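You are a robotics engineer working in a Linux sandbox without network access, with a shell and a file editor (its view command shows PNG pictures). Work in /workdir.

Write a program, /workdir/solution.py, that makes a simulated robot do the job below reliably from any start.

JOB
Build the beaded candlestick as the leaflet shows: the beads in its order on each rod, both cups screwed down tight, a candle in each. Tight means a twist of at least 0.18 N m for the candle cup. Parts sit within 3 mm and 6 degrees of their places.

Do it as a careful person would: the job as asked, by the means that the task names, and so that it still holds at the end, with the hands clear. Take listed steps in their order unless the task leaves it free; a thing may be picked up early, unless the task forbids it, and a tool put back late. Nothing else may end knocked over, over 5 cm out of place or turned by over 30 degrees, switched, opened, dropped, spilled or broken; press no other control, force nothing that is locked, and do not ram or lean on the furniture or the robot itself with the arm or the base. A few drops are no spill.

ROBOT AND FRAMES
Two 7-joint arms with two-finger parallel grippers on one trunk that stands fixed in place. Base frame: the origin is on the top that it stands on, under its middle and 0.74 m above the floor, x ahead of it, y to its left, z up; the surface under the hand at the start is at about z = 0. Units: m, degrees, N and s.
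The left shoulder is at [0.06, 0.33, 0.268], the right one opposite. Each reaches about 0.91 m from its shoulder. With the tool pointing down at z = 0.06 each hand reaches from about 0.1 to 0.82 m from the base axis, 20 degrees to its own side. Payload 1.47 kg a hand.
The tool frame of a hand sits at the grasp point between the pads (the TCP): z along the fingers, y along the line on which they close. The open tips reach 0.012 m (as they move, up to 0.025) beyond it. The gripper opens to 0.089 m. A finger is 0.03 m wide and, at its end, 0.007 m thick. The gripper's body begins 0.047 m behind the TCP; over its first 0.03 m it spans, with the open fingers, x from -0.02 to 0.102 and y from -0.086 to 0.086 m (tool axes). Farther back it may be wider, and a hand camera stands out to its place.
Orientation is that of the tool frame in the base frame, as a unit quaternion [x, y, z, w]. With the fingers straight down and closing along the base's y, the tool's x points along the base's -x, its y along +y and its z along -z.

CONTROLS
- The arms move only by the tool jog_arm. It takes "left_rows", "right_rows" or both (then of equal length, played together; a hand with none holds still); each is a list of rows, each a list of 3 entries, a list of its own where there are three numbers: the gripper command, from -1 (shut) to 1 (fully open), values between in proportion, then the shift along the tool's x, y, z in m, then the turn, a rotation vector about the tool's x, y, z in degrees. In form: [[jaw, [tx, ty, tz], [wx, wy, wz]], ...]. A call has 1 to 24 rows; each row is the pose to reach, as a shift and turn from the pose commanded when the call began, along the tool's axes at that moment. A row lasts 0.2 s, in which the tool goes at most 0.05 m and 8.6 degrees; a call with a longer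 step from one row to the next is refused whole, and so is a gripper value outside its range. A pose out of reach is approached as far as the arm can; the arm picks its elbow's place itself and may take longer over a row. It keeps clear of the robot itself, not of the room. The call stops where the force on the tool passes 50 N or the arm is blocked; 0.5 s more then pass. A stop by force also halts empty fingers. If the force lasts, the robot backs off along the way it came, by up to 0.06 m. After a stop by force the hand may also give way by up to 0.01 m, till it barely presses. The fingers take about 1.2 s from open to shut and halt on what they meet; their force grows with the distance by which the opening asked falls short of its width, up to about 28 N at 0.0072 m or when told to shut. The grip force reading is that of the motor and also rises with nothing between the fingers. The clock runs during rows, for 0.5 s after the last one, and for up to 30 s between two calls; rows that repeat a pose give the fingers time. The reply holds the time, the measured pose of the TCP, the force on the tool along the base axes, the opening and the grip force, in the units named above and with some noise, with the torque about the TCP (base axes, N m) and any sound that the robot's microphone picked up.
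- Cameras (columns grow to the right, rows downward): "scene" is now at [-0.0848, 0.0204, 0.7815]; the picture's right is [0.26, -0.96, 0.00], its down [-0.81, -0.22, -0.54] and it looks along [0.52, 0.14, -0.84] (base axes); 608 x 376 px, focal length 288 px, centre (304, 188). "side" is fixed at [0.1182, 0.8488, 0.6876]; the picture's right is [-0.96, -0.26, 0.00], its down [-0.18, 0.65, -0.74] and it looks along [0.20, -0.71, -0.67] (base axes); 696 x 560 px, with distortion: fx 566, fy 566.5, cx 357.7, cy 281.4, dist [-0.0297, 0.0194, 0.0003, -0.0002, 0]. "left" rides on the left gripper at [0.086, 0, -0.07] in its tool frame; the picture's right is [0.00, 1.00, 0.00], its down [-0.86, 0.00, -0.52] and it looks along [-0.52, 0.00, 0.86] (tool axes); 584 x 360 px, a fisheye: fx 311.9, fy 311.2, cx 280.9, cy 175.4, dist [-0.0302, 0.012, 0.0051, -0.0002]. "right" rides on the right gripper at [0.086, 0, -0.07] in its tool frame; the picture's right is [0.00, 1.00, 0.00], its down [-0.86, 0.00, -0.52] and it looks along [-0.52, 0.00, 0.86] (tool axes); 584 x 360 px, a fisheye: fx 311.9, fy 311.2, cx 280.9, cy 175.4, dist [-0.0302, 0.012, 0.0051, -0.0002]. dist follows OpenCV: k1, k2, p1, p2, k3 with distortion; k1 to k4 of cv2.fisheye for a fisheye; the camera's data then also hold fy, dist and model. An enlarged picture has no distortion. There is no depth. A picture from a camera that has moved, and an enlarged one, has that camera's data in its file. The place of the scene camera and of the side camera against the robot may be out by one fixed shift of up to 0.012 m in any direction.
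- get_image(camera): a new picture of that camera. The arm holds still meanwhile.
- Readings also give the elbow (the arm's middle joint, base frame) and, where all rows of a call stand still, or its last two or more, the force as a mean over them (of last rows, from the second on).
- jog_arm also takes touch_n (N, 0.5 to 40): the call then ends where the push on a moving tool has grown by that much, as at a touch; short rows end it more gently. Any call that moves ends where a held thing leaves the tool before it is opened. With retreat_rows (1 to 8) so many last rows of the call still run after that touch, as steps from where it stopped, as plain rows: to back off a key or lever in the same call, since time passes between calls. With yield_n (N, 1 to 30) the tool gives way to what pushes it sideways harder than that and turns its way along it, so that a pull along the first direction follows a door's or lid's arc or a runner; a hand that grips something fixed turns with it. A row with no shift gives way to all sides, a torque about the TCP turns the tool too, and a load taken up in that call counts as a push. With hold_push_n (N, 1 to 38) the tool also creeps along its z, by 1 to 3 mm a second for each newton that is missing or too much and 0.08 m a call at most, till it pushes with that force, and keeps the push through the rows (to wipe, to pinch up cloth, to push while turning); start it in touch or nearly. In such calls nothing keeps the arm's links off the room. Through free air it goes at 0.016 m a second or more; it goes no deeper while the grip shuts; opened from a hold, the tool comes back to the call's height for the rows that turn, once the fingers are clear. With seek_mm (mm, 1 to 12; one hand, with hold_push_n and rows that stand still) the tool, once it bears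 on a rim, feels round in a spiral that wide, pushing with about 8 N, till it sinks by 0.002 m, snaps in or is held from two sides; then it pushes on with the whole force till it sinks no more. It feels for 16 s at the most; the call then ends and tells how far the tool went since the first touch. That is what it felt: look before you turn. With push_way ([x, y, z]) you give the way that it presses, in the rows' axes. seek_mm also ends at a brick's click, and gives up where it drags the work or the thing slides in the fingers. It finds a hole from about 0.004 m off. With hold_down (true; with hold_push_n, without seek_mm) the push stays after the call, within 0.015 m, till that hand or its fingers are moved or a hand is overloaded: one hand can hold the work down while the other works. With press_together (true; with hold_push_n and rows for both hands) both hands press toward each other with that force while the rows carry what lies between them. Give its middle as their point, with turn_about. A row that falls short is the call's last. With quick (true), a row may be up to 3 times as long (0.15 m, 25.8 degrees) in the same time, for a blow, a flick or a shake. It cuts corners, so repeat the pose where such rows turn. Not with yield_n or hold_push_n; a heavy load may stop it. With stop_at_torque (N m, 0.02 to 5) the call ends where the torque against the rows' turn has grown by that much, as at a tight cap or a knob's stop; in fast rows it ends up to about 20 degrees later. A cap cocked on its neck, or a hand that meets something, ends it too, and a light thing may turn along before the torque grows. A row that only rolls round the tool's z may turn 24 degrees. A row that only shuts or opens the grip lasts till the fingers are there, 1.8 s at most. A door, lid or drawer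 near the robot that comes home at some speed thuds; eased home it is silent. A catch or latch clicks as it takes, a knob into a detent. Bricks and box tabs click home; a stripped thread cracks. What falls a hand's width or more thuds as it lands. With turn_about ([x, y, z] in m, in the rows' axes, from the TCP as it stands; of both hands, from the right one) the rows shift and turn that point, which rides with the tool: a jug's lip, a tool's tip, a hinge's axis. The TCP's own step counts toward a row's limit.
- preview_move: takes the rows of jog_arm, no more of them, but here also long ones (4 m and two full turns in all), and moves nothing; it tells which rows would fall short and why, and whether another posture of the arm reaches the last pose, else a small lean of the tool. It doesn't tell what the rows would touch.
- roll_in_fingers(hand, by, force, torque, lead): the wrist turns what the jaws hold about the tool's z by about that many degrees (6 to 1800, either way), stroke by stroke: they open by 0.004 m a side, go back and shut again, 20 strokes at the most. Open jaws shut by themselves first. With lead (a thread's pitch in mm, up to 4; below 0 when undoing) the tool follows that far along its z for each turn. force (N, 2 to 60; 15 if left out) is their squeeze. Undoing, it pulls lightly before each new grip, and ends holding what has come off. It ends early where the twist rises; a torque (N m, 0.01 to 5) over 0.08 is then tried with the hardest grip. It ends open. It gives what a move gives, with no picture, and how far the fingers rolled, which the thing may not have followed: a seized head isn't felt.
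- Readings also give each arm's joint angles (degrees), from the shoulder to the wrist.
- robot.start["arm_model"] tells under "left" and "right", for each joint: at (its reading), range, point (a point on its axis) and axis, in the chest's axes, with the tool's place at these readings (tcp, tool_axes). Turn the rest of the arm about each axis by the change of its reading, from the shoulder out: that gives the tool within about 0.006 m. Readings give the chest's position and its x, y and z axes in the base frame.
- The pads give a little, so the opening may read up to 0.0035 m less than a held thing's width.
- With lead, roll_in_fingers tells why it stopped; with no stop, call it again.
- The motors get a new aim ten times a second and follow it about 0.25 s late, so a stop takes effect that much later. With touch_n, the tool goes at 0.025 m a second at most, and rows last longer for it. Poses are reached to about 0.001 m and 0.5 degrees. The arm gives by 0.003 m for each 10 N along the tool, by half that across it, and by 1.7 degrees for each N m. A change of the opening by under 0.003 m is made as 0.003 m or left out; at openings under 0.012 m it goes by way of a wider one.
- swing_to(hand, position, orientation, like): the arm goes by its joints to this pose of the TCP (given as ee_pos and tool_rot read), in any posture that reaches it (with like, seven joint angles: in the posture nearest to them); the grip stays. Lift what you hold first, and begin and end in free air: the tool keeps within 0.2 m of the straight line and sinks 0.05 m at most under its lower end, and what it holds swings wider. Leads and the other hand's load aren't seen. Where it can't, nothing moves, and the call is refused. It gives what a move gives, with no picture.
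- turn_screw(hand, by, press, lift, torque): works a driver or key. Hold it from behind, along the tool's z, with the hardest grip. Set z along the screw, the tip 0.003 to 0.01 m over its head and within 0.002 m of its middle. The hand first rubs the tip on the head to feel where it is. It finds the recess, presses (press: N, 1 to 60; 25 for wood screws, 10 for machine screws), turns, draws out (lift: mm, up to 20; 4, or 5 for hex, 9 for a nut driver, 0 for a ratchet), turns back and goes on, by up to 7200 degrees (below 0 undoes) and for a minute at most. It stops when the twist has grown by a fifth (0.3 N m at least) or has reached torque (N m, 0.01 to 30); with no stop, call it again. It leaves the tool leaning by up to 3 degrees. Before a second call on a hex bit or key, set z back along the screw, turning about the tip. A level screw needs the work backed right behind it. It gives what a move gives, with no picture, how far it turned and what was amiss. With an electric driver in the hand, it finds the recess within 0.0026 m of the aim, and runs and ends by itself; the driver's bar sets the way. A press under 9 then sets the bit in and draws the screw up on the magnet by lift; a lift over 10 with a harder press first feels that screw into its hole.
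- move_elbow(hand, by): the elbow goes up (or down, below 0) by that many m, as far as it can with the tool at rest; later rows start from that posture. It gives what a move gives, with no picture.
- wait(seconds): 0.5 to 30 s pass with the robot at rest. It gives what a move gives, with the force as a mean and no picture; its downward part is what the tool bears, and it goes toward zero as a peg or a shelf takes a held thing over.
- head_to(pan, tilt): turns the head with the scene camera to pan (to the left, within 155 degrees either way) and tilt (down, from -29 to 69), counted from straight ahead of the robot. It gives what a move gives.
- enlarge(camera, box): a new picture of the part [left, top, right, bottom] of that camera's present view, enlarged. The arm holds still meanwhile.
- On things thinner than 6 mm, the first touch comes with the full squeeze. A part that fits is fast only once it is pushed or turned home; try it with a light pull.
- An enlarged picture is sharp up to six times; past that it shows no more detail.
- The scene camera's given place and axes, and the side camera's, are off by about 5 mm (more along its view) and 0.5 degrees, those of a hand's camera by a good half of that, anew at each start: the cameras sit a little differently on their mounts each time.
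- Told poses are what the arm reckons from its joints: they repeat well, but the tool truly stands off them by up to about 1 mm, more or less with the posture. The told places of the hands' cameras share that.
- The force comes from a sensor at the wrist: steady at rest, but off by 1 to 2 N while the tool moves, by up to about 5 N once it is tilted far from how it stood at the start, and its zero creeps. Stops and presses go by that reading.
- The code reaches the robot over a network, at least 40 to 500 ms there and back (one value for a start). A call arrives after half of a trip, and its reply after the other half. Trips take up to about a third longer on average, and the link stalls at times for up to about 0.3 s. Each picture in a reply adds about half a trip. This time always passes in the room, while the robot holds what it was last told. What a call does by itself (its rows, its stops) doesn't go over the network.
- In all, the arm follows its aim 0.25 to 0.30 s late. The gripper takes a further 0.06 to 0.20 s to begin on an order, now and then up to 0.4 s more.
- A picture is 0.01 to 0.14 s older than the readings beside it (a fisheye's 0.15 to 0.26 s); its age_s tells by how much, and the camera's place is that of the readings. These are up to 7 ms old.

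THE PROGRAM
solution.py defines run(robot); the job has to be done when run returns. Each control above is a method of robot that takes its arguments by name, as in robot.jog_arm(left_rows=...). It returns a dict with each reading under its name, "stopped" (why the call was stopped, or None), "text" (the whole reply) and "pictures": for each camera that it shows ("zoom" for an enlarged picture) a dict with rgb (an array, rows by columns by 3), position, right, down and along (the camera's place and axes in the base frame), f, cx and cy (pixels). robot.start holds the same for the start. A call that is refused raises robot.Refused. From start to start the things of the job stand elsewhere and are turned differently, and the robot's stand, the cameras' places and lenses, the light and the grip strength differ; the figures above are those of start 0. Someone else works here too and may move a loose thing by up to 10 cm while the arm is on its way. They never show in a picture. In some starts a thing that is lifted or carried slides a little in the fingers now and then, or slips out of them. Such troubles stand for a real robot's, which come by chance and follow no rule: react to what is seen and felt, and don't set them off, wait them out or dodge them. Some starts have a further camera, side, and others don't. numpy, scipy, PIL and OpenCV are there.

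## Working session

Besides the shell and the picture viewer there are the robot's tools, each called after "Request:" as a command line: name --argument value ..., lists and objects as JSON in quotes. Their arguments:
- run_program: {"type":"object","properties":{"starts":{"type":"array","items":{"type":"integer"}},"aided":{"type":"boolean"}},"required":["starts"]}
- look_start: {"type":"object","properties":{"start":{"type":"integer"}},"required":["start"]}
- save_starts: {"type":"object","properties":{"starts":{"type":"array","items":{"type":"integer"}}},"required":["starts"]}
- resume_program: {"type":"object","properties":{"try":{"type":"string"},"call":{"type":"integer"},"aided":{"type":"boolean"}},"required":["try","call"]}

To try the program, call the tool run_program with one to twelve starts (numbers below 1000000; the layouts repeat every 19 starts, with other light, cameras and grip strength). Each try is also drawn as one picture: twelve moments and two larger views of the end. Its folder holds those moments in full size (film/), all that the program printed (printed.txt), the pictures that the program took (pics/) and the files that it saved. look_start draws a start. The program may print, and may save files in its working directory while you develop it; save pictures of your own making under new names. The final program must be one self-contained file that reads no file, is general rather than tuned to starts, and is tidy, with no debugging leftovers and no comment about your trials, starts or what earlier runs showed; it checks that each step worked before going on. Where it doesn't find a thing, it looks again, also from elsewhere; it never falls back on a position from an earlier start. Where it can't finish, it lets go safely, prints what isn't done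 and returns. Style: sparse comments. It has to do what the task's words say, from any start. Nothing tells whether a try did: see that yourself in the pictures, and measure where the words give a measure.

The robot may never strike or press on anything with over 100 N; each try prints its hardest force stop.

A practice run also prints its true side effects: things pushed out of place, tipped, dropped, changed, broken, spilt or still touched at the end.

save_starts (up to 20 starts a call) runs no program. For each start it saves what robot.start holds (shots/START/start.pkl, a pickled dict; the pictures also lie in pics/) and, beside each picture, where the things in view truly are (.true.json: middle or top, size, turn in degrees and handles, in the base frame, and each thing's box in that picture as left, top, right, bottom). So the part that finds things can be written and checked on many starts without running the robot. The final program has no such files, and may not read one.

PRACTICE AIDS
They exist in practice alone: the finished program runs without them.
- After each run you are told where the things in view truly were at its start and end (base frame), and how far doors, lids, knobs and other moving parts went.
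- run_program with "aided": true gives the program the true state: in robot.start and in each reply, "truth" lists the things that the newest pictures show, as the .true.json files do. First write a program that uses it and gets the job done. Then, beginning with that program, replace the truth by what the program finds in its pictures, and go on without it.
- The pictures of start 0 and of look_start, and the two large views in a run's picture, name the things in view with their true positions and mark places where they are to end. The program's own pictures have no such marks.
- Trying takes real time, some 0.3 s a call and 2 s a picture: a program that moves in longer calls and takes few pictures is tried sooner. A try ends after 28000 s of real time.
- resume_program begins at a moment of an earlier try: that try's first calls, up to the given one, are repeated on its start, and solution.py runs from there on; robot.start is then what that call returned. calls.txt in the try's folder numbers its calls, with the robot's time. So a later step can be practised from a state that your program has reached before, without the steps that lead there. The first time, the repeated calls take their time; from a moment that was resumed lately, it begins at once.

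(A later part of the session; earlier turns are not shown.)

```bash
cd /workdir && cat src/60_plan.py src/40_shapes.py
```

```text
# ---------------------------------------------------------------- choosing grasps

LEANS = np.arange(-90, 51, 10)
SIGHT_LEAN = -46
GRIP_HEIGHTS = {DISH: (0.004,), CUP: (0.007,), CANDLE: (0.018, 0.006, -0.006)}
FINGER_PLAY = 0.004

Grasp = namedtuple("Grasp", "cost part p R hold opening")
Approach = namedtuple("Approach", "cost hand q high low R")


class Hold:
    """A part between the fingers, in the tool's frame; play is how far its axis may have been misjudged (degrees)."""

    def __init__(self, kind, at, axis, play=3.0):
        self.kind, self.at, self.axis, self.play = kind, at, axis, play
        self.taken, self.failures = (at, axis), 0

    @property
    def key(self):
        return tuple(np.round(np.r_[self.at * 10, self.axis], 2))

    @property
    def bottom(self):
        return self.at + self.kind.bottom * self.axis

    @property
    def hull(self):
        return self.at + self.kind.hull @ frame_on(self.axis).T

    @property
    def balls(self):
        reach = max(self.kind.height / 2 - 0.6 * self.kind.radius, 0)
        return as_balls(self.at + np.linspace(-reach, reach, 6)[:, None] * self.axis, 1.08 * self.kind.radius)

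    @property
    def boxes(self):
        skin = self.at + self.kind.skin @ frame_on(self.axis).T
        slices = np.array_split(skin[skin[:, 0].argsort()], 4)
        low, high = np.array([piece.min(0) for piece in slices]), np.array([piece.max(0) for piece in slices])
        middles, halves = hand_boxes(2 * self.kind.radius)
        return np.vstack([middles, (low + high) / 2]), np.vstack([halves, (high - low) / 2 + 0.001])

    @property
    def releasing(self):
        return hand_boxes(2 * (self.kind.radius + FINGER_PLAY), 2 * self.kind.radius)


def turn_between(a, b):
    """The least rotation that takes one direction to another."""
    normal = np.cross(a, b)
    return Rotation.from_rotvec(unit(normal) * math.atan2(np.linalg.norm(normal), a @ b)).as_matrix()


def angle_between(a, b):
    return np.degrees(np.arccos(np.clip((a * b).sum(-1), -1, 1)))


def grasp_options(part, space, play):
    """Grasps that close across a part's axis and stay above the ground, with what they cost before clearance counts."""
    kind, opening = part.kind, 2 * (part.kind.radius + play)
    corners, tip = box_corners(hand_boxes(opening, 2 * kind.radius)), tip_reach(2 * kind.radius)
    spots = np.array(list(product(GRIP_HEIGHTS.get(kind, (0,)), (-0.011, -0.008, -0.004, 0, 0.004, 0.008, 0.011),
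                                  (0.016, 0.012, 0.009, 0.007, 0.0055, 0.0045))))
    margin = np.minimum(0.0147 - np.abs(spots[:, 1]), spots[:, 2] - 0.001)
    spot_cost = 1.6 * (np.maximum(0.009 - margin, 0) / 0.0055) ** 2 + 4 * np.abs(spots[:, 1]) - 10 * spots[:, 2]
    side = unit(np.cross(UP, part.axis) + (1e-6, 0, 0))
    options = []
    for up, lean in product((part.axis, -part.axis)[:1 + kind.is_bead], LEANS):
        R = np.stack([side, np.cross(up, side), up], 1) @ about(2, np.radians(np.arange(0, 360, 15))) @ tool_down(0, lean)
        axis = tool_down(0, lean)[2]
        middles = np.column_stack([spots[:, 1], 0 * margin, tip - spots[:, 2]]) - spots[:, :1] * axis
        holds = [Hold(kind, middle, axis) for middle in middles]
        for R in R[(R[:, 2, 2] < -0.3) & (np.abs(R[:, 2, 1]) < 0.55)]:
            p, lowest = part.at - middles @ R.T, corners[np.argsort(corners @ R[2])[:24]] @ R.T
            clear = (space.ground_gap(p[:, None] + lowest).min(1) > 0.0002).reshape(-1, 6)
            cost = spot_cost + 0.8 * abs(math.sin(math.radians(lean - SIGHT_LEAN))) + 1.5 * abs(R[2, 1])
            for i in (6 * np.arange(len(clear)) + clear.argmax(1))[clear.any(1)]:
                options.append(Grasp(cost[i], part, p[i], R, holds[i], opening))
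    return options


def with_clearance(grasps, space, least):
    """Those of one part's grasps that the hand can come down to, with a cost for tight ones."""
    part, boxes = grasps[0].part, hand_boxes(grasps[0].opening, 2 * grasps[0].part.kind.radius)
    p, R = np.array([grasp.p for grasp in grasps]), np.array([grasp.R for grasp in grasps])
    gap = np.full(len(p), 1.0)
    for rise in (0, 0.008, 0.02, 0.04, 0.07, 0.11, 0.15):
        rows = np.flatnonzero(gap > least)
        if len(rows):
            at = p[rows] + rise * UP
            own = boxes_to_balls(at, R[rows], (boxes[0][4:], boxes[1][4:]), part.balls)
            gap[rows] = np.minimum.reduce([gap[rows], space.hand_gap(at, R[rows], boxes, 0.01), np.where(own > 0, 1, -1)])
    return [grasp._replace(cost=grasp.cost + 1.2 * (max(0.006 - g, 0) / 0.006) ** 2)
            for grasp, g in zip(grasps, gap) if g > least]


def approach(space, low, R, rise, boxes, near):
    """A posture at a height or a shift from a tool pose from which the arm comes straight to it, or None."""
    high = low + (rise if np.ndim(rise) else rise * UP)
    for q, cost, _ in zip(*ranked_postures(space, high, R, boxes, near), range(3)):
        end, share = follow_line(space, q, low, R, boxes)
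        if share == 1:
            return Approach(cost + 20 * max(0.02 - space.arm_gap(end[None], boxes)[0], 0), space.hand, q, high, low, R)
    return None


class Placer:
    """Finds how a hand lowers a held part onto one rod."""

    def __init__(self, stand, rod, spaces, near):
        self.stand, self.rod, self.spaces, self.near = stand, rod, spaces, near
        self.mouth, self.seat = stand.mouth(rod), stand.seats(rod)[-1]
        self.own, self.hover = stand.balls(rod), stand.top + 0.025
        self.postures, self.depths, self.plans = {}, {}, {}

    def tcp(self, hold, R, z):
        """Where the tool is with the part's bottom over the mouth at heights z."""
        return self.mouth * (1, 1, 0) + np.multiply.outer(z, UP) - R @ hold.bottom

    def heights(self, kind):
        """The heights of the part's bottom from where it may first be let go down to where it is home."""
        if kind is CUP:
            return np.array([self.mouth[2] - CUP_ENTRY - 0.002])
        first = max(self.mouth[2] - (0.014 if kind is CANDLE else 0.025), self.seat + 0.005)
        return np.linspace(first, self.seat + 0.001, int((first - self.seat) / 0.004) + 2)

    def fall_cost(self, kind, z):
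        fall = z - self.heights(kind)[-1]
        return 5 * fall + 25 * max(fall - 0.06, 0)

    def deepest(self, hold):
        """How low the part gets before the hand meets this rod or its beads, or None."""
        if hold.key not in self.depths:
            R, z = frame_on(hold.axis).T, self.heights(hold.kind)
            clear = np.cumprod(boxes_to_balls(self.tcp(hold, R, z), R, hold.releasing, self.own) > 0.002)
            self.depths[hold.key] = z[clear.sum() - 1] if clear[0] else None
        return self.depths[hold.key]

    def ranked(self, hand, hold):
        if (hand, hold.key[3:]) not in self.postures:
            found = []
            for R in about(2, np.radians(np.arange(0, 360, 20))) @ frame_on(hold.axis).T:
                q, cost = ranked_postures(self.spaces[hand], self.tcp(hold, R, self.hover), R, hold.boxes, self.near[hand])
                found += [(c, posture, R) for c, posture in zip(cost[:1], q)]
            self.postures[hand, hold.key[3:]] = sorted(found, key=lambda option: option[0])
        return self.postures[hand, hold.key[3:]]

    def lowest(self, hand, hold, q, R, start):
        """How low the part gets from a posture that holds it at a height over the mouth; None if not low enough."""
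        space, deepest = self.spaces[hand], self.deepest(hold)
        if deepest is None:
            return None
        z = np.linspace(start, deepest, int((start - deepest) / 0.012) + 2)
        p = self.tcp(hold, R, z)
        need = np.minimum(0.007, boxes_to_balls(p, R, hold.releasing, self.own) - 1e-5)
        last = max(np.cumprod(space.hand_gap(p, R, hold.releasing, 0.005) > need).sum() - 1, 0)
        lowest = start + (z[last] - start) * follow_line(space, q, p[last], R, hold.boxes)[1]
        return lowest if lowest < self.heights(hold.kind)[0] + 1e-6 else None

    def plan(self, hand, hold):
        """The best approach, or None; its low end is where the part is let go."""
        if (hand, hold.key) not in self.plans:
            best, deepest = None, self.deepest(hold)
            for cost, q, R in self.ranked(hand, hold) if deepest else ():
                if best and 0.4 * cost + self.fall_cost(hold.kind, deepest) > best.cost - 0.05:
                    break
                lowest = self.lowest(hand, hold, q, R, self.hover)
                if lowest and (not best or 0.4 * cost + self.fall_cost(hold.kind, lowest) < best.cost):
                    best = Approach(0.4 * cost + self.fall_cost(hold.kind, lowest), hand, q,
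                                    self.tcp(hold, R, self.hover), self.tcp(hold, R, lowest), R)
            self.plans[hand, hold.key] = best
        return self.plans[hand, hold.key]


def choose_grasp(parts, spaces_without, placer, rise, near, play, least):
    """The best grasp on any of the parts and the approach to it, or None."""
    spaces = {part: spaces_without(part) for part in parts}
    options = [grasp._replace(cost=grasp.cost + part.reluctance(grasp.R))
               for part in parts for grasp in grasp_options(part, spaces[part][None], play)]
    options.sort(key=lambda grasp: grasp.cost)
    best, best_cost, reaches = None, np.inf, {}
    for start in range(0, len(options), 200):
        if options[start].cost + 0.9 > best_cost:
            break
        chunk = []
        for part in parts:
            own = [grasp for grasp in options[start:start + 200] if grasp.part is part]
            chunk += with_clearance(own, spaces[part][None], least) if own else []
        if placer:
            chunk = [grasp for grasp in chunk if placer.deepest(grasp.hold)]
        fall = [placer.fall_cost(grasp.hold.kind, placer.deepest(grasp.hold)) if placer else 0 for grasp in chunk]
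        for extra, grasp in sorted(zip(fall, chunk), key=lambda pair: pair[0] + pair[1].cost):
            if grasp.cost + extra + 0.7 > best_cost:
                break
            for hand in HANDS:
                key, space = (hand, grasp.part, grasp.R.tobytes()), spaces[grasp.part][hand]
                if key not in reaches:
                    boxes = grasp.hold.releasing
                    free = (space.hand_gap(grasp.p + np.outer((0, rise / 2, rise), UP), grasp.R, boxes, 0.01) > least).all()
                    reaches[key] = free and approach(space, grasp.p, grasp.R, rise, boxes, near[hand])
                down = reaches[key]
                if not down or grasp.cost + extra + 0.4 * down.cost + 0.2 > best_cost:
                    continue
                onto = placer.plan(hand, grasp.hold) if placer else down._replace(cost=0)
                if onto and grasp.cost + 0.4 * down.cost + onto.cost < best_cost:
                    best, best_cost = (grasp, down), grasp.cost + 0.4 * down.cost + onto.cost
    return best


def visible_share(p, R, boxes, balls, targets):
    """For the tool at n places, the share of the target points that its camera sees past the hand and the balls."""
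    local = (targets - p[:, None]) @ R
    rays = MOUNT_AT + (local - MOUNT_AT)[:, :, None] * np.linspace(0.15, 0.95, 28)[:, None]
    gap = reduce(np.minimum, (box_distance(np.moveaxis(rays, -1, 0), *box) for box in list(zip(*boxes))[:11]))
    for ball in balls:
        gap = np.minimum(gap, np.linalg.norm(rays - ball[:3], axis=-1) - ball[3])
    pixel = fisheye_pixel(local)
    return ((gap.min(-1) > 0.002) & (np.abs(pixel - (292, 180)) < (200, 160)).all(-1)).mean(1)


# ---------------------------------------------------------------- shapes

def circles(rings, count):
    """Points round the z axis for each (radius, height), and their directions."""
    angle = (np.arange(count) + 0.5) * 2 * np.pi / count
    r, z = np.reshape(rings, (-1, 2)).T[:, :, None]
    c, s = np.cos(angle) + 0 * r, np.sin(angle) + 0 * r
    return np.stack([r * c, r * s, z + 0 * c], -1).reshape(-1, 3), np.stack([-s, c, 0 * c], -1).reshape(-1, 3)


class Shape:
    """A turned thing. Each list holds (radius, height) in mm from its middle: the outer wall as convex pieces
    from the bottom up, the inner wall from the top down, and the edges that show as rings."""

    POINTS = 64

    def __init__(self, pieces, inner, rims, goes_on=False):
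        self.goes_on = goes_on
        self.pieces = [0.001 * np.array(piece, float) for piece in pieces]
        self.rims = 0.001 * np.array(rims, float)
        self.outer = np.vstack(self.pieces)
        self.radius, (self.bottom, self.top) = self.outer[:, 0].max(), self.outer[[0, -1], 1]
        self.size = np.linalg.norm(self.outer, axis=1).max()
        self.solid = np.zeros((1200, 300), np.uint8)
        profile = np.vstack([self.outer, 0.001 * np.array(inner, float)])
        cv2.fillPoly(self.solid, [np.round(self.cell(*profile.T)).astype(np.int32)], 1)
        self.solid = cv2.erode(self.solid, np.ones((3, 3), np.uint8))
        self.tables, self.hull = {}, circles(self.outer, 16)[0]
        wall = np.vstack([(0, self.bottom), self.outer, (0, self.top)])
        run = np.r_[0, np.cumsum(np.linalg.norm(np.diff(wall, axis=0), axis=1))]
        rings = np.stack([np.interp(np.arange(0.002, run[-1], 0.004), run, v) for v in wall.T], 1)
        self.skin = np.vstack([circles(ring, int(ring[0] * 2 * np.pi / 0.005) + 1)[0] for ring in rings])

    @staticmethod
    def cell(r, z):
        return np.stack([r * 1e4, z * 1e4 + 600], -1)

    def seen_from(self, eye):
        """Evenly spread points and directions of the edges that show from a place, and their whole length."""
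        sight = frame_on(unit(eye))

        def flat(points):
            c = (points - eye) @ sight
            return c[:, :2] * np.linalg.norm(eye) / -c[:, 2:]

        points, ways = [], []
        for piece in self.pieces:
            cloud = circles(piece, 72)[0]
            loop = cloud[cv2.convexHull(np.float32(flat(cloud)), returnPoints=False).ravel()]
            loop = np.vstack([loop, loop[:1]])
            run = np.r_[0, np.cumsum(np.linalg.norm(np.diff(flat(loop), axis=0), axis=1))]
            line = np.stack([np.interp(np.arange(0, run[-1], 0.0007), run, v) for v in loop.T], 1)
            points.append(line)
            ways.append(unit(np.roll(line, -1, 0) - np.roll(line, 1, 0)))
        for rim in self.rims:
            ring, way = circles(rim, int(rim[0] * 2 * np.pi / 0.0007) + 4)
            apart = np.linalg.norm(flat(ring)[:, None] - flat(np.vstack(points)), axis=2).min(1) > 0.0007
            points.append(ring[apart])
            ways.append(way[apart])
        points, ways = np.vstack(points), np.vstack(ways)
        ray = points[:, None] + unit(eye - points)[:, None] * np.geomspace(0.0006, 2 * self.size, 30)[:, None]
        shown = ~sample(self.solid, self.cell(np.hypot(ray[..., 0], ray[..., 1]), ray[..., 2]), True).any(1)
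        shown &= ~(self.goes_on & (points[:, 2] < self.bottom + 1e-5))
        points, ways = points[shown], ways[shown]
        run = np.cumsum(np.linalg.norm(flat(points + 0.0007 * ways) - flat(points), axis=1))
        pick = np.searchsorted(run, (np.arange(self.POINTS) + 0.5) * run[-1] / self.POINTS)
        return points[pick], ways[pick], run[-1]

    def edges(self, view, at, axis):
        """Points, directions and whole length of the edges in a view, for one or many poses."""
        sight = view.at - at
        distance = min((0.12, 0.2, 0.4), key=lambda d: abs(d - np.linalg.norm(sight.reshape(-1, 3)[0])))
        if distance not in self.tables:
            table = [self.seen_from(distance * np.array([math.sin(e), 0, math.cos(e)]))
                     for e in np.radians(np.arange(1.5, 180, 3))]
            self.tables[distance] = [np.array(column) for column in zip(*table)]
        row = np.degrees(np.arccos(np.clip((unit(sight) * axis).sum(-1), -1, 1))) // 3
        y = unit(np.cross(axis, sight + 1e-7))
        R = np.stack(np.broadcast_arrays(np.cross(y, axis), y, axis), -2)
        points, ways, length = (column[np.minimum(row, 59).astype(int)] for column in self.tables[distance])
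        return at[..., None, :] + points @ R, ways @ R, length

    def outline(self, view, at, R):
        return self.edges(view, at, R[:, 2])[:2]

    def depth_below(self, axis):
        """How far the lowest point lies under the middle."""
        up = axis[..., 2:]
        return (self.outer[:, 0] * np.sqrt(np.maximum(1 - up ** 2, 0)) - self.outer[:, 1] * up).max(-1)


class Kind(Shape):
    """A sort of part: how many there are, and the ranges of its brightness, redness, yellowness and goldness."""

    def __init__(self, name, count, colour, *profile):
        super().__init__(*profile)
        self.name, self.count, self.colour = name, count, np.array(colour, np.float32)
        self.height, self.is_bead = -2 * self.bottom, name.endswith("bead")


def bead(radius, height, bulge, shoulder):
    t, end = np.sin(np.linspace(-np.pi / 2, np.pi / 2, 15)), height / 2
    hole = [(4.55, end), (3.45, end - 1.1), (3.45, 1.1 - end), (4.55, -end)]
    return [np.stack([radius - bulge * t ** 2 - shoulder * t ** 8, t * end], 1)], hole, hole


ANY = (-9, 9)
BRASS = [ANY, (-0.15, 0.6), ANY, (0.45, 9)]
SPACER = Kind("spacer bead", 4, [(-9, -0.5), (-0.25, 0.35), (-9, 0.35), ANY], *bead(9.45, 12, 1.0, 0.3))
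ROUND = Kind("round bead", 3, [ANY, (-9, -0.3), ANY, ANY], *bead(13.75, 24, 4.6, 1.0))
DISC = Kind("disc bead", 3, [(-0.4, 9), (-0.2, 0.2), (-9, 0.2), ANY], *bead(12.9, 12, 2.15, 0.65))
BARREL = Kind("barrel bead", 2, [ANY, (0.38, 9), (0.5, 9), ANY], *bead(11.9, 28, 2.5, 0.3))
SMALL = Kind("small bead", 2, [ANY, (0.5, 9), ANY, (-9, -0.4)], *bead(11.35, 19, 3.2, 0.8))
DISH = Kind("dish", 2, BRASS, [[(9, -5), (24, -1), (27.5, 5)]], [(25.9, 5), (23, 0), (3.55, 0), (3.55, -5)],
            [(27.5, 5), (25.9, 5), (23, 0), (3.55, 0), (3.55, -5), (9, -5)])
CUP = Kind("cup", 2, BRASS, [[(9, -17.6), (9, -8.3)], [(9, -8.3), (13.35, -3.6), (13.35, 17.6)]],
           [(12.1, 17.6), (11, 16.2), (11, -2.6), (0, -2.6), (0, -8), (3, -8), (3, -17.6)],
           [(13.35, 17.6), (12.1, 17.6), (11, 16.2), (11, -2.6), (13.35, -3.6), (9, -17.6), (3, -17.6)])
CANDLE = Kind("candle", 2, [ANY, (-0.15, 0.38), ANY, (0.27, 0.5)],
              [[(10.5, -37.5), (10.5, 30), (2, 37.5)], [(0.6, 37.5), (0.6, 43.5)]], [(0, 43.5), (0, -37.5)],
              [(10.5, -37.5)])
KINDS = (ROUND, SMALL, BARREL, SPACER, DISC, DISH, CUP, CANDLE)
ROD_ENDS = [Shape([[(2.87, -bare), (2.87, -1.4), (1.95, 0)]], [(0, 0), (0, -bare)], [(1.95, 0), (2.87, -1.4)], goes_on=True)
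            for bare in (22, 11, 6)]
```

```bash
cd /workdir && cat src/45_find.py
```

```text
# ---------------------------------------------------------------- finding things

BOARD_HALF, BOARD_TOP = (0.095, 0.13), 0.009
PLATE_HALF, PLATE_TOP = (0.09, 0.0375), 0.014
CELL = 0.0025
TABLE = np.moveaxis(np.mgrid[0.02:0.62:CELL, -0.5:0.74:CELL, 0:1][..., 0], 0, -1)


def grid(span, step):
    """Level shifts up to a span."""
    count = int(span / step)
    return step * np.mgrid[-count:count + 1, -count:count + 1, 0:1].reshape(3, -1).T


def wall_place(views, across, along, axis):
    """Where the grey top gives way to a warmer wall, or None."""
    points = np.zeros((len(across), len(along), 3))
    points[..., axis], points[..., 1 - axis] = across[:, None], along
    values = np.hstack([np.where(v.shows(points), sample(v.tones(1.0), v.project(points))[..., 1:].sum(-1), np.nan)
                        for v in views])
    known = np.isfinite(values).sum(1) > 8
    if known.sum() < 24:
        return None
    rise = np.convolve(np.nanmedian(values[known], 1), np.repeat([1, -1], 10) / 10, "valid")
    return across[known][rise.argmax() + 10] if rise.max() > 0.03 else None


def side_wall(views):
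    return wall_place(views, np.arange(-0.38, -0.68, -0.002), np.arange(0.2, 0.55, 0.004), 1)


def back_wall(views, side):
    return wall_place(views, np.arange(0.5, 0.86, 0.002), np.r_[side + 0.05:side + 0.36:0.004, 0.56:0.72:0.004], 0)


def find_leaflet(views, near, span, step):
    """The middle and yaw of the leaflet's front edge, by the paper being brighter than what lies round it."""
    side, rise = np.array([0, Room.LEAFLET_HALF, 0]), 0.6 * Room.LEAFLET_RISE
    points, ways = segments(np.array([(side + rise, side), (side, -side), (-side, rise - side)]), 0.012)
    inward = 0.8 * step * np.cross(unit(np.cross(rise, side)), ways)
    shifts = np.mgrid[-span[0]:span[0]:step, -span[1]:span[1]:step, 0:1].reshape(3, -1).T
    views = [view for view in views if view.shows(near + points).any()]
    found = []
    for yaw in np.radians(np.arange(-8, 8.1, 1.0)):
        pairs = near + shifts[:, None, None] + np.array([points + inward, points - inward]) @ about(2, yaw).T
        total, seen = 0.0, 8
        for view in views:
            shown, bright = view.shows(pairs).all(1), sample(view.tones(1.5), view.project(pairs))[..., 0]
            total, seen = total + (shown * np.tanh(5 * (bright[:, 0] - bright[:, 1]))).sum(1), seen + shown.sum(1)
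        score = total / seen - 1.2 * np.linalg.norm(shifts, axis=1) - 0.3 * abs(yaw)
        found.append((score.max(), near + shifts[score.argmax()], yaw))
    return max(found, key=lambda guess: guess[0])[1:]


def level_map(views, z, value):
    """The mean over the views of value(view, points) on the table's grid at heights z, and how many views show each cell."""
    points = TABLE + np.multiply.outer(z + 0 * TABLE[..., 0], UP)
    total, seen = np.zeros(TABLE.shape[:2], complex), np.zeros(TABLE.shape[:2])
    for view in views:
        shown = view.shows(points)
        if shown.any():
            total[shown] += value(view, points[shown])
            seen += shown
    return total / np.maximum(seen, 1), seen


def slab_guesses(views, half, top, taken, count):
    """The best places for a flat box's outline, by edges that don't belong to the slabs already taken."""
    def lines(view, points):
        blur = view.blur_for(view.at * (1, 1, 0), 0.001)
        strengths = [view.edge(*view.normals(points, about(2, a)[:, 0]), blur) for a in np.arange(4) * np.pi / 4]
        field = np.dot(np.transpose(strengths), (1, 1j, -1, -1j))
        return field / (np.abs(field) + 0.06)

    field, _ = level_map(views, top, lines)
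    for slab in taken:
        field[slab.outside(TABLE) < 0.006] = 0
    reach = int(np.hypot(*half) / CELL) + 2
    yaws, scores = np.radians(np.arange(-90, 90, 2.0)), []
    for yaw in yaws:
        points, ways = Slab((0, 0), yaw, half, top).rim(CELL / 2)
        kernel = np.zeros((2 * reach + 1,) * 2, np.float32)
        np.add.at(kernel, tuple(np.round(points[:, :2] / CELL).astype(int).T + reach), np.round((ways @ about(2, yaw))[:, 0] ** 2) * 2 - 1)
        scores.append(cv2.filter2D(np.float32((field * np.exp(-2j * yaw)).real), -1, kernel / len(points), borderType=cv2.BORDER_CONSTANT))
    scores, slabs = np.array(scores), []
    for _ in range(count):
        k, i, j = np.unravel_index(scores.argmax(), scores.shape)
        slabs.append(fit_slab(views, Slab(TABLE[i, j, :2], yaws[k], half, top), (0.003, 0.002, 0.0012)))
        slabs[-1].score = scores[k, i, j]
        scores[:, slabs[-1].outside(TABLE) < 0.6 * min(half)] = 0
    return slabs


def fit_slab(views, slab, reaches):
    points, ways = Slab((0, 0), 0, slab.half, slab.top).rim(0.004)

    def outline(view, at, R):
        rim = at + points @ R.T
        facing = (np.cross(ways, UP) @ R.T * (view.at - rim)).sum(1) > 0
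        return rim - np.outer(facing, slab.top * UP), ways @ R.T

    fit = Fit(views, outline, np.r_[slab.middle, 0], about(2, slab.yaw), (0.004, 0.004, 1e-4, 1e-4, 1e-4, 0.04),
              reaches, (0.0005, 0.001))
    return Slab(fit.at[:2], math.atan2(fit.R[1, 0], fit.R[0, 0]), slab.half, slab.top)


def ground(slabs, points):
    """The height of what lies under the points."""
    return np.max([0 * points[..., 0]] + [slab.top * (slab.outside(points) < 0) for slab in slabs], 0)


def directions(tilts, step):
    """Unit vectors at the given tilts from the vertical, about a step apart (degrees)."""
    found = []
    for tilt in np.radians(tilts):
        yaws = np.linspace(0, 2 * np.pi, max(round(360 * math.sin(tilt) / step), 1), endpoint=False)
        found.append(about(2, yaws) @ (math.sin(tilt), 0, math.cos(tilt)))
    return np.vstack(found)


def likely_axes(kind):
    if kind.is_bead:
        axes = directions((0, 45, 90), 40)
        return axes[(axes[:, 2] > 0.1) | (axes[:, 1] > -0.01)]
    return {DISH: directions((0, 24, 180), 18), CUP: directions((0, 90, 180), 24), CANDLE: directions((0, 90), 10)}[kind]


def all_axes(kind):
    if kind.is_bead:
        axes = directions(np.arange(0, 91, 18), 20)
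        return axes[(axes[:, 2] > 0.1) | (axes[:, 1] > -0.01)]
    if kind is DISH:
        return directions((0, 10, 20, 30, 160, 180), 11)
    return directions((0, 20, 65, 78, 90, 102, 115, 180), 14) if kind is CUP else directions((0, 8, 80, 90, 100), 8)


def resting_height(kind, slabs, at, axis):
    skin = kind.skin @ frame_on(axis).T
    skin = skin[skin[:, 2] < skin[:, 2].min() + 0.014]
    lowest = skin[skin[:, 2].argmin()] * (1, 1, 0) - kind.depth_below(axis) * UP
    skin = np.vstack([lowest, skin[::len(skin) // 60 + 1]])
    return (ground(slabs, at[..., None, :] + skin) - skin[:, 2]).max(-1)


def colour_match(kind, view, points):
    tone = sample(view.tones(2.2), view.project(points)) - view.grey
    tone = np.concatenate([tone, tone[..., 2:] - tone[..., 1:2]], -1)
    inside = np.minimum(tone - kind.colour[:, 0], kind.colour[:, 1] - tone) / (0.3, 0.1, 0.1, 0.08)
    return np.clip(inside.min(-1) + 0.5, 0, 1)


def colour_share(kind, views, at, axis):
    """How much of a part's body has its kind's colour."""
    heights = np.linspace(kind.bottom, -kind.bottom, 7)[1:-1]
    radii = 0.72 * np.interp(heights, *kind.outer.T[::-1])
    points = at + circles(np.column_stack([radii, heights]), 10)[0] @ frame_on(axis).T
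    return (sum((colour_match(kind, view, points) * view.shows(points)).sum() for view in views)
            / (sum(view.shows(points).sum() for view in views) + 5))


def pose_scores(shape, views, at, axes, size):
    """For n poses, the length of outline that lies on edges less that which doesn't, and the share that does."""
    total, found, seen = np.zeros((3, len(at)))
    for view in views:
        half = np.array(view.rgb.shape[1::-1]) / 2
        rows = np.flatnonzero((np.abs(view.project(at) - half) < 1.12 * half).all(1))
        for part in np.array_split(rows, len(rows) // 3000 + 1) if len(rows) else ():
            points, ways, length = shape.edges(view, at[part], axes[part])
            uv, normal = view.normals(points, ways)
            strength, shown = view.edge(uv, normal, view.blur_for(at[part[0]], size)), sample(view.open, uv, True)
            support = (shown * strength / (strength + 0.15)).mean(-1)
            total[part] += length * (support - 0.25 * shown.mean(-1))
            found[part] += support
            seen[part] += shown.mean(-1)
    return total / (seen + 0.5), found / (seen + 0.15)


class Part:
    def __init__(self, kind, at, axis, edges=0.0, colour=0.0):
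        self.kind, self.at, self.axis, self.edges, self.colour = kind, at, axis, edges, colour
        self.balls = as_balls(at + kind.skin @ frame_on(axis).T, 0.0005)
        self.failed, self.seen_closely = [], False

    @property
    def score(self):
        return self.edges * min(self.colour / 0.5, 1) ** 0.7

    def reluctance(self, R):
        """What a grasp costs for being in doubt, or like those that failed."""
        return 0.3 * (not self.seen_closely) + sum(0.4 + 1.5 * (np.trace(R.T @ before) > 2.7) for before in self.failed)


def locate(kind, views, slabs, at, axes, span, near=False):
    """The part that rests near a place, upright or with its axis near one of the given ones."""
    views = [view for view in views if view.shows(at + kind.hull).any()] or views[:1]
    step, slack, height_error = (0.0013, (0.0003, 0.001), 0.0012) if near else (0.0018, (0.0007, 0.004), 0.001)
    shifts, axes = grid(span, step), np.vstack([UP, axes[axes[:, 2] < 0.999]])
    places = np.array([(at + shifts) * (1, 1, 0) + np.outer(resting_height(kind, slabs, at + shifts, axis), UP) for axis in axes])
    coarse, _ = pose_scores(kind, views, places.reshape(-1, 3), np.repeat(axes, len(shifts), 0), step / 2)
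    coarse, fits = coarse.reshape(len(axes), -1), []
    for tried in range(min(5 if near else 4, len(axes))):
        k = coarse.max(1).argmax() if tried else 0
        fit = Fit(views, kind.outline, places[k, coarse[k].argmax()], frame_on(axes[k]),
                  [0.003, 0.003, height_error] + [0.2 if tried else 0.002] * 3, (0.002, 0.0014, 0.001, 0.0007, 0.0005)[:4 + near], slack)
        length = np.mean([kind.edges(view, fit.at, fit.R[:, 2])[2] for view, _ in fit.shifts])
        steady = not tried or not 0.25 < abs(fit.R[2, 2]) < (0.995 if kind is CUP else 2)
        fits.append((length * (fit.share - 0.25 - (0 if steady else 0.04 if near or kind is DISH else 0.1)), fit))
        alike = axes @ axes[k]
        coarse[(np.abs(alike) if kind.is_bead else alike) > (0.97 if kind is DISH or not tried else 0.9)] = -1
    fit = max(fits, key=lambda pair: pair[0])[1]
    axis = fit.R[:, 2]
    if abs(axis[2]) > math.cos(math.radians(9 if kind.is_bead else 3)):
        axis = UP * (1 if kind.is_bead else np.sign(axis[2]))
    shown = max(view.shows(kind.outline(view, fit.at, fit.R)[0]).mean() for view in views)
    return Part(kind, fit.at, axis, fit.share * min(shown + 0.2, 1), colour_share(kind, views, fit.at, axis))


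def settled(part, slabs, at):
    """The part at a place, but at its resting height where that is near."""
    rest = resting_height(part.kind, slabs, at, part.axis)
    return Part(part.kind, np.r_[at[:2], rest if abs(rest - at[2]) < 0.003 else at[2]], part.axis, part.edges, part.colour)


def nearby_axes(kind, axis):
    if kind.is_bead or kind is CUP:
        return all_axes(kind)
    axes = directions((0, 12, 24) if kind is DISH else (0, 7, 14), 10) @ frame_on(axis).T
    return axes if kind is DISH else np.vstack([axes, -axes])


def candidates(kind, views, slabs, free):
    """Possible parts of a kind on the free cells of the table's grid, the most likely first."""
    cells, places, axes, cues = [], [], [], {}
    for axis in likely_axes(kind):
        level = 0.01 if kind.is_bead else round(float(kind.depth_below(axis)), 2)
        if level not in cues:
            cue, _ = level_map(views, ground(slabs, TABLE) + level, lambda view, points: colour_match(kind, view, points))
            cues[level] = cv2.GaussianBlur(cue.real, (0, 0), 0.3 * kind.radius / CELL)
        cue = cues[level] * free
        spots = (cue > 0.22) & (cue > 0.6 * cv2.dilate(cue, np.ones((9, 9))))
        at = TABLE[spots] + np.multiply.outer(ground(slabs, TABLE[spots]) + kind.depth_below(axis), UP)
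        cells.append(cue[spots])
        places.append(at)
        axes.append(axis + 0 * at)
    cues, places, axes = (np.concatenate(values) for values in (cells, places, axes))
    length, share = pose_scores(kind, views, places, axes, 0.0012)
    score = (length + 0.02) * share * np.minimum(cues, 0.6)
    while len(score) and score.max() > 0:
        best = score.argmax()
        yield locate(kind, views, slabs, places[best], nearby_axes(kind, axes[best]), 0.004 if kind.is_bead else 0.0075)
        score[np.linalg.norm((places - places[best])[:, :2], axis=1) < 1.1 * kind.radius] = 0


def overlap(a, b):
    """Whether two parts would take up the same room."""
    cores = [part.at + np.linspace(-1, 1, 7)[:, None] * part.axis * max(part.kind.height / 2 - 0.008, 0) for part in (a, b)]
    apart = np.linalg.norm((cores[0][:, None] - cores[1])[..., :2], axis=2).min()
    return apart < 0.65 * (a.kind.radius + b.kind.radius)


def find_parts(views, slabs, free, wanted):
    """Up to the wanted number of each kind, the surest first."""
    def busy(view, points):
        xx, _, yy = sample(view.contrast(view.blur_for(view.at * (1, 1, 0), 0.0012)), view.project(points)).T
        return (xx + yy) / (xx + yy + 0.15 ** 2)

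    edges, _ = level_map(views, ground(slabs, TABLE) + 0.01, busy)
    guesses = []
    for kind, count in wanted.items():
        near_edges = cv2.GaussianBlur(edges.real, (0, 0), 0.7 * kind.radius / CELL) > 0.08
        sure = []
        for tried, part in enumerate(candidates(kind, views, slabs, free & near_edges) if count else ()):
            guesses.append(part)
            if part.score > 0.55 and not any(overlap(part, known) for known in sure):
                sure.append(part)
            if tried >= count + (1 if len(sure) >= count else 11):
                break
        for part in sure if len(sure) <= count else ():
            free = free & (np.linalg.norm((TABLE - part.at)[..., :2], axis=-1) > kind.radius)
    parts = []
    for part in sorted(guesses, key=lambda part: -part.score):
        if (part.score > 0.2 and sum(p.kind is part.kind for p in parts) < wanted[part.kind]
                and not any(overlap(part, p) for p in parts)):
            parts.append(settled(part, slabs, part.at))
    return parts


def table_tone(views):
    """The bare table's brightness and colour cast in one camera's pictures."""
    points = TABLE[20:180:4, ::4]
    tone = np.vstack([sample(view.tones(1.5), view.project(points))[view.shows(points)] for view in views])
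    tone = tone[tone[:, 0] <= max(5.45, np.median(tone[:, 0]))]
    return np.median(tone[tone[:, 2] <= np.median(tone[:, 2])], 0)


def locate_closely(part, views, slabs):
    """The part as near views show it; where they don't at first, the search is widened."""
    kind = part.kind
    seen = locate(kind, views, slabs, part.at, all_axes(kind), 0.006, near=True)
    if seen.score > 0.5 and np.linalg.norm(seen.at - part.at) < 0.005:
        return seen
    rough = locate(kind, views, slabs, part.at, likely_axes(kind), 0.02)
    again = [locate(kind, views, slabs, guess.at, all_axes(kind), 0.004, near=True) for guess in (seen, rough)]
    return max([seen] + again, key=lambda guess: guess.score)


def locate_held(hold, views):
    """Where a held part sits in the fingers, and the share of its outline found. Its distance is taken as known."""
    kind, views, (at, axis) = hold.kind, [view.in_hand() for view in views], hold.taken
    sight = unit(at - MOUNT_AT)
    frame = np.stack([np.cross((0, 1, 0), sight), (0, 1, 0), sight], 1)
    across, along = np.mgrid[-0.012:0.0121:0.0005, -0.008:0.0081:0.004].reshape(2, -1)
    places = at + np.outer(across, frame[:, 0]) + np.outer(along, sight)
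    sideways = (0, -5, 5, -10, 10, -15, 15) if kind.is_bead else (0,)
    axes = np.array([about(1, math.radians(a)) @ unit(axis + (0, math.radians(b), 0))
                     for b, a in product(sideways, (0, *range(-45, 46, 5)))])
    doubt = np.minimum(angle_between(axes, axis) / hold.play, 4) / 20
    support = pose_scores(kind, views, np.tile(places, (len(axes), 1)), np.repeat(axes, len(places), 0), 0.0004)[1]
    support, fits = support.reshape(len(axes), -1) - 6 * np.abs(across) - 6 * np.abs(along), []
    for k in (0, *np.argsort(doubt / 3 - support.max(1))[:6]):
        i = support[k].argmax()
        fit = Fit(views, kind.outline, places[i], frame_on(axes[k]), (0.001, 0.0005, 1e-5, 0.02, 0.02, 0.02),
                  (0.001, 0.0006, 0.0004, 0.0003), (1e-5, 0.002), frame)
        fits.append((fit.share - doubt[k] - 8 * abs(across[i]), fit.at - along[i] * sight, fit.R[:, 2], fit.share, along[i] + fit.shifts[0][1] @ sight))
    best = max(fits, key=lambda fit: fit[0])
    note("held", "across %.1f along %.1f turn %.0f" % (1000 * (best[1] - at) @ frame[:, 0], 1000 * best[4], angle_between(best[2], axis)), "%.2f vs %.2f" % (best[3], fits[0][3]))
    return best[1:4]


def locate_upright(shape, views, at, span):
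    """The fit of an upright shape near a place."""
    shifts, fits = grid(span, 0.0005), []
    support = pose_scores(shape, views, at + shifts, UP + 0 * shifts, 0.0003)[1] - 4 * np.linalg.norm(shifts, axis=1)
    for _ in range(4):
        shift = shifts[support.argmax()]
        fits.append(Fit(views, shape.outline, at + shift, np.eye(3), (0.002, 0.002, 0.0008, 0.01, 0.01, 0.01),
                        (0.0009, 0.0006, 0.0004, 0.0003), (0.0001, 0.0005)))
        support[np.linalg.norm(shifts - shift, axis=1) < 0.0008] = -1
    return max(fits, key=lambda fit: fit.share - 4 * np.linalg.norm(fit.at - at))
```

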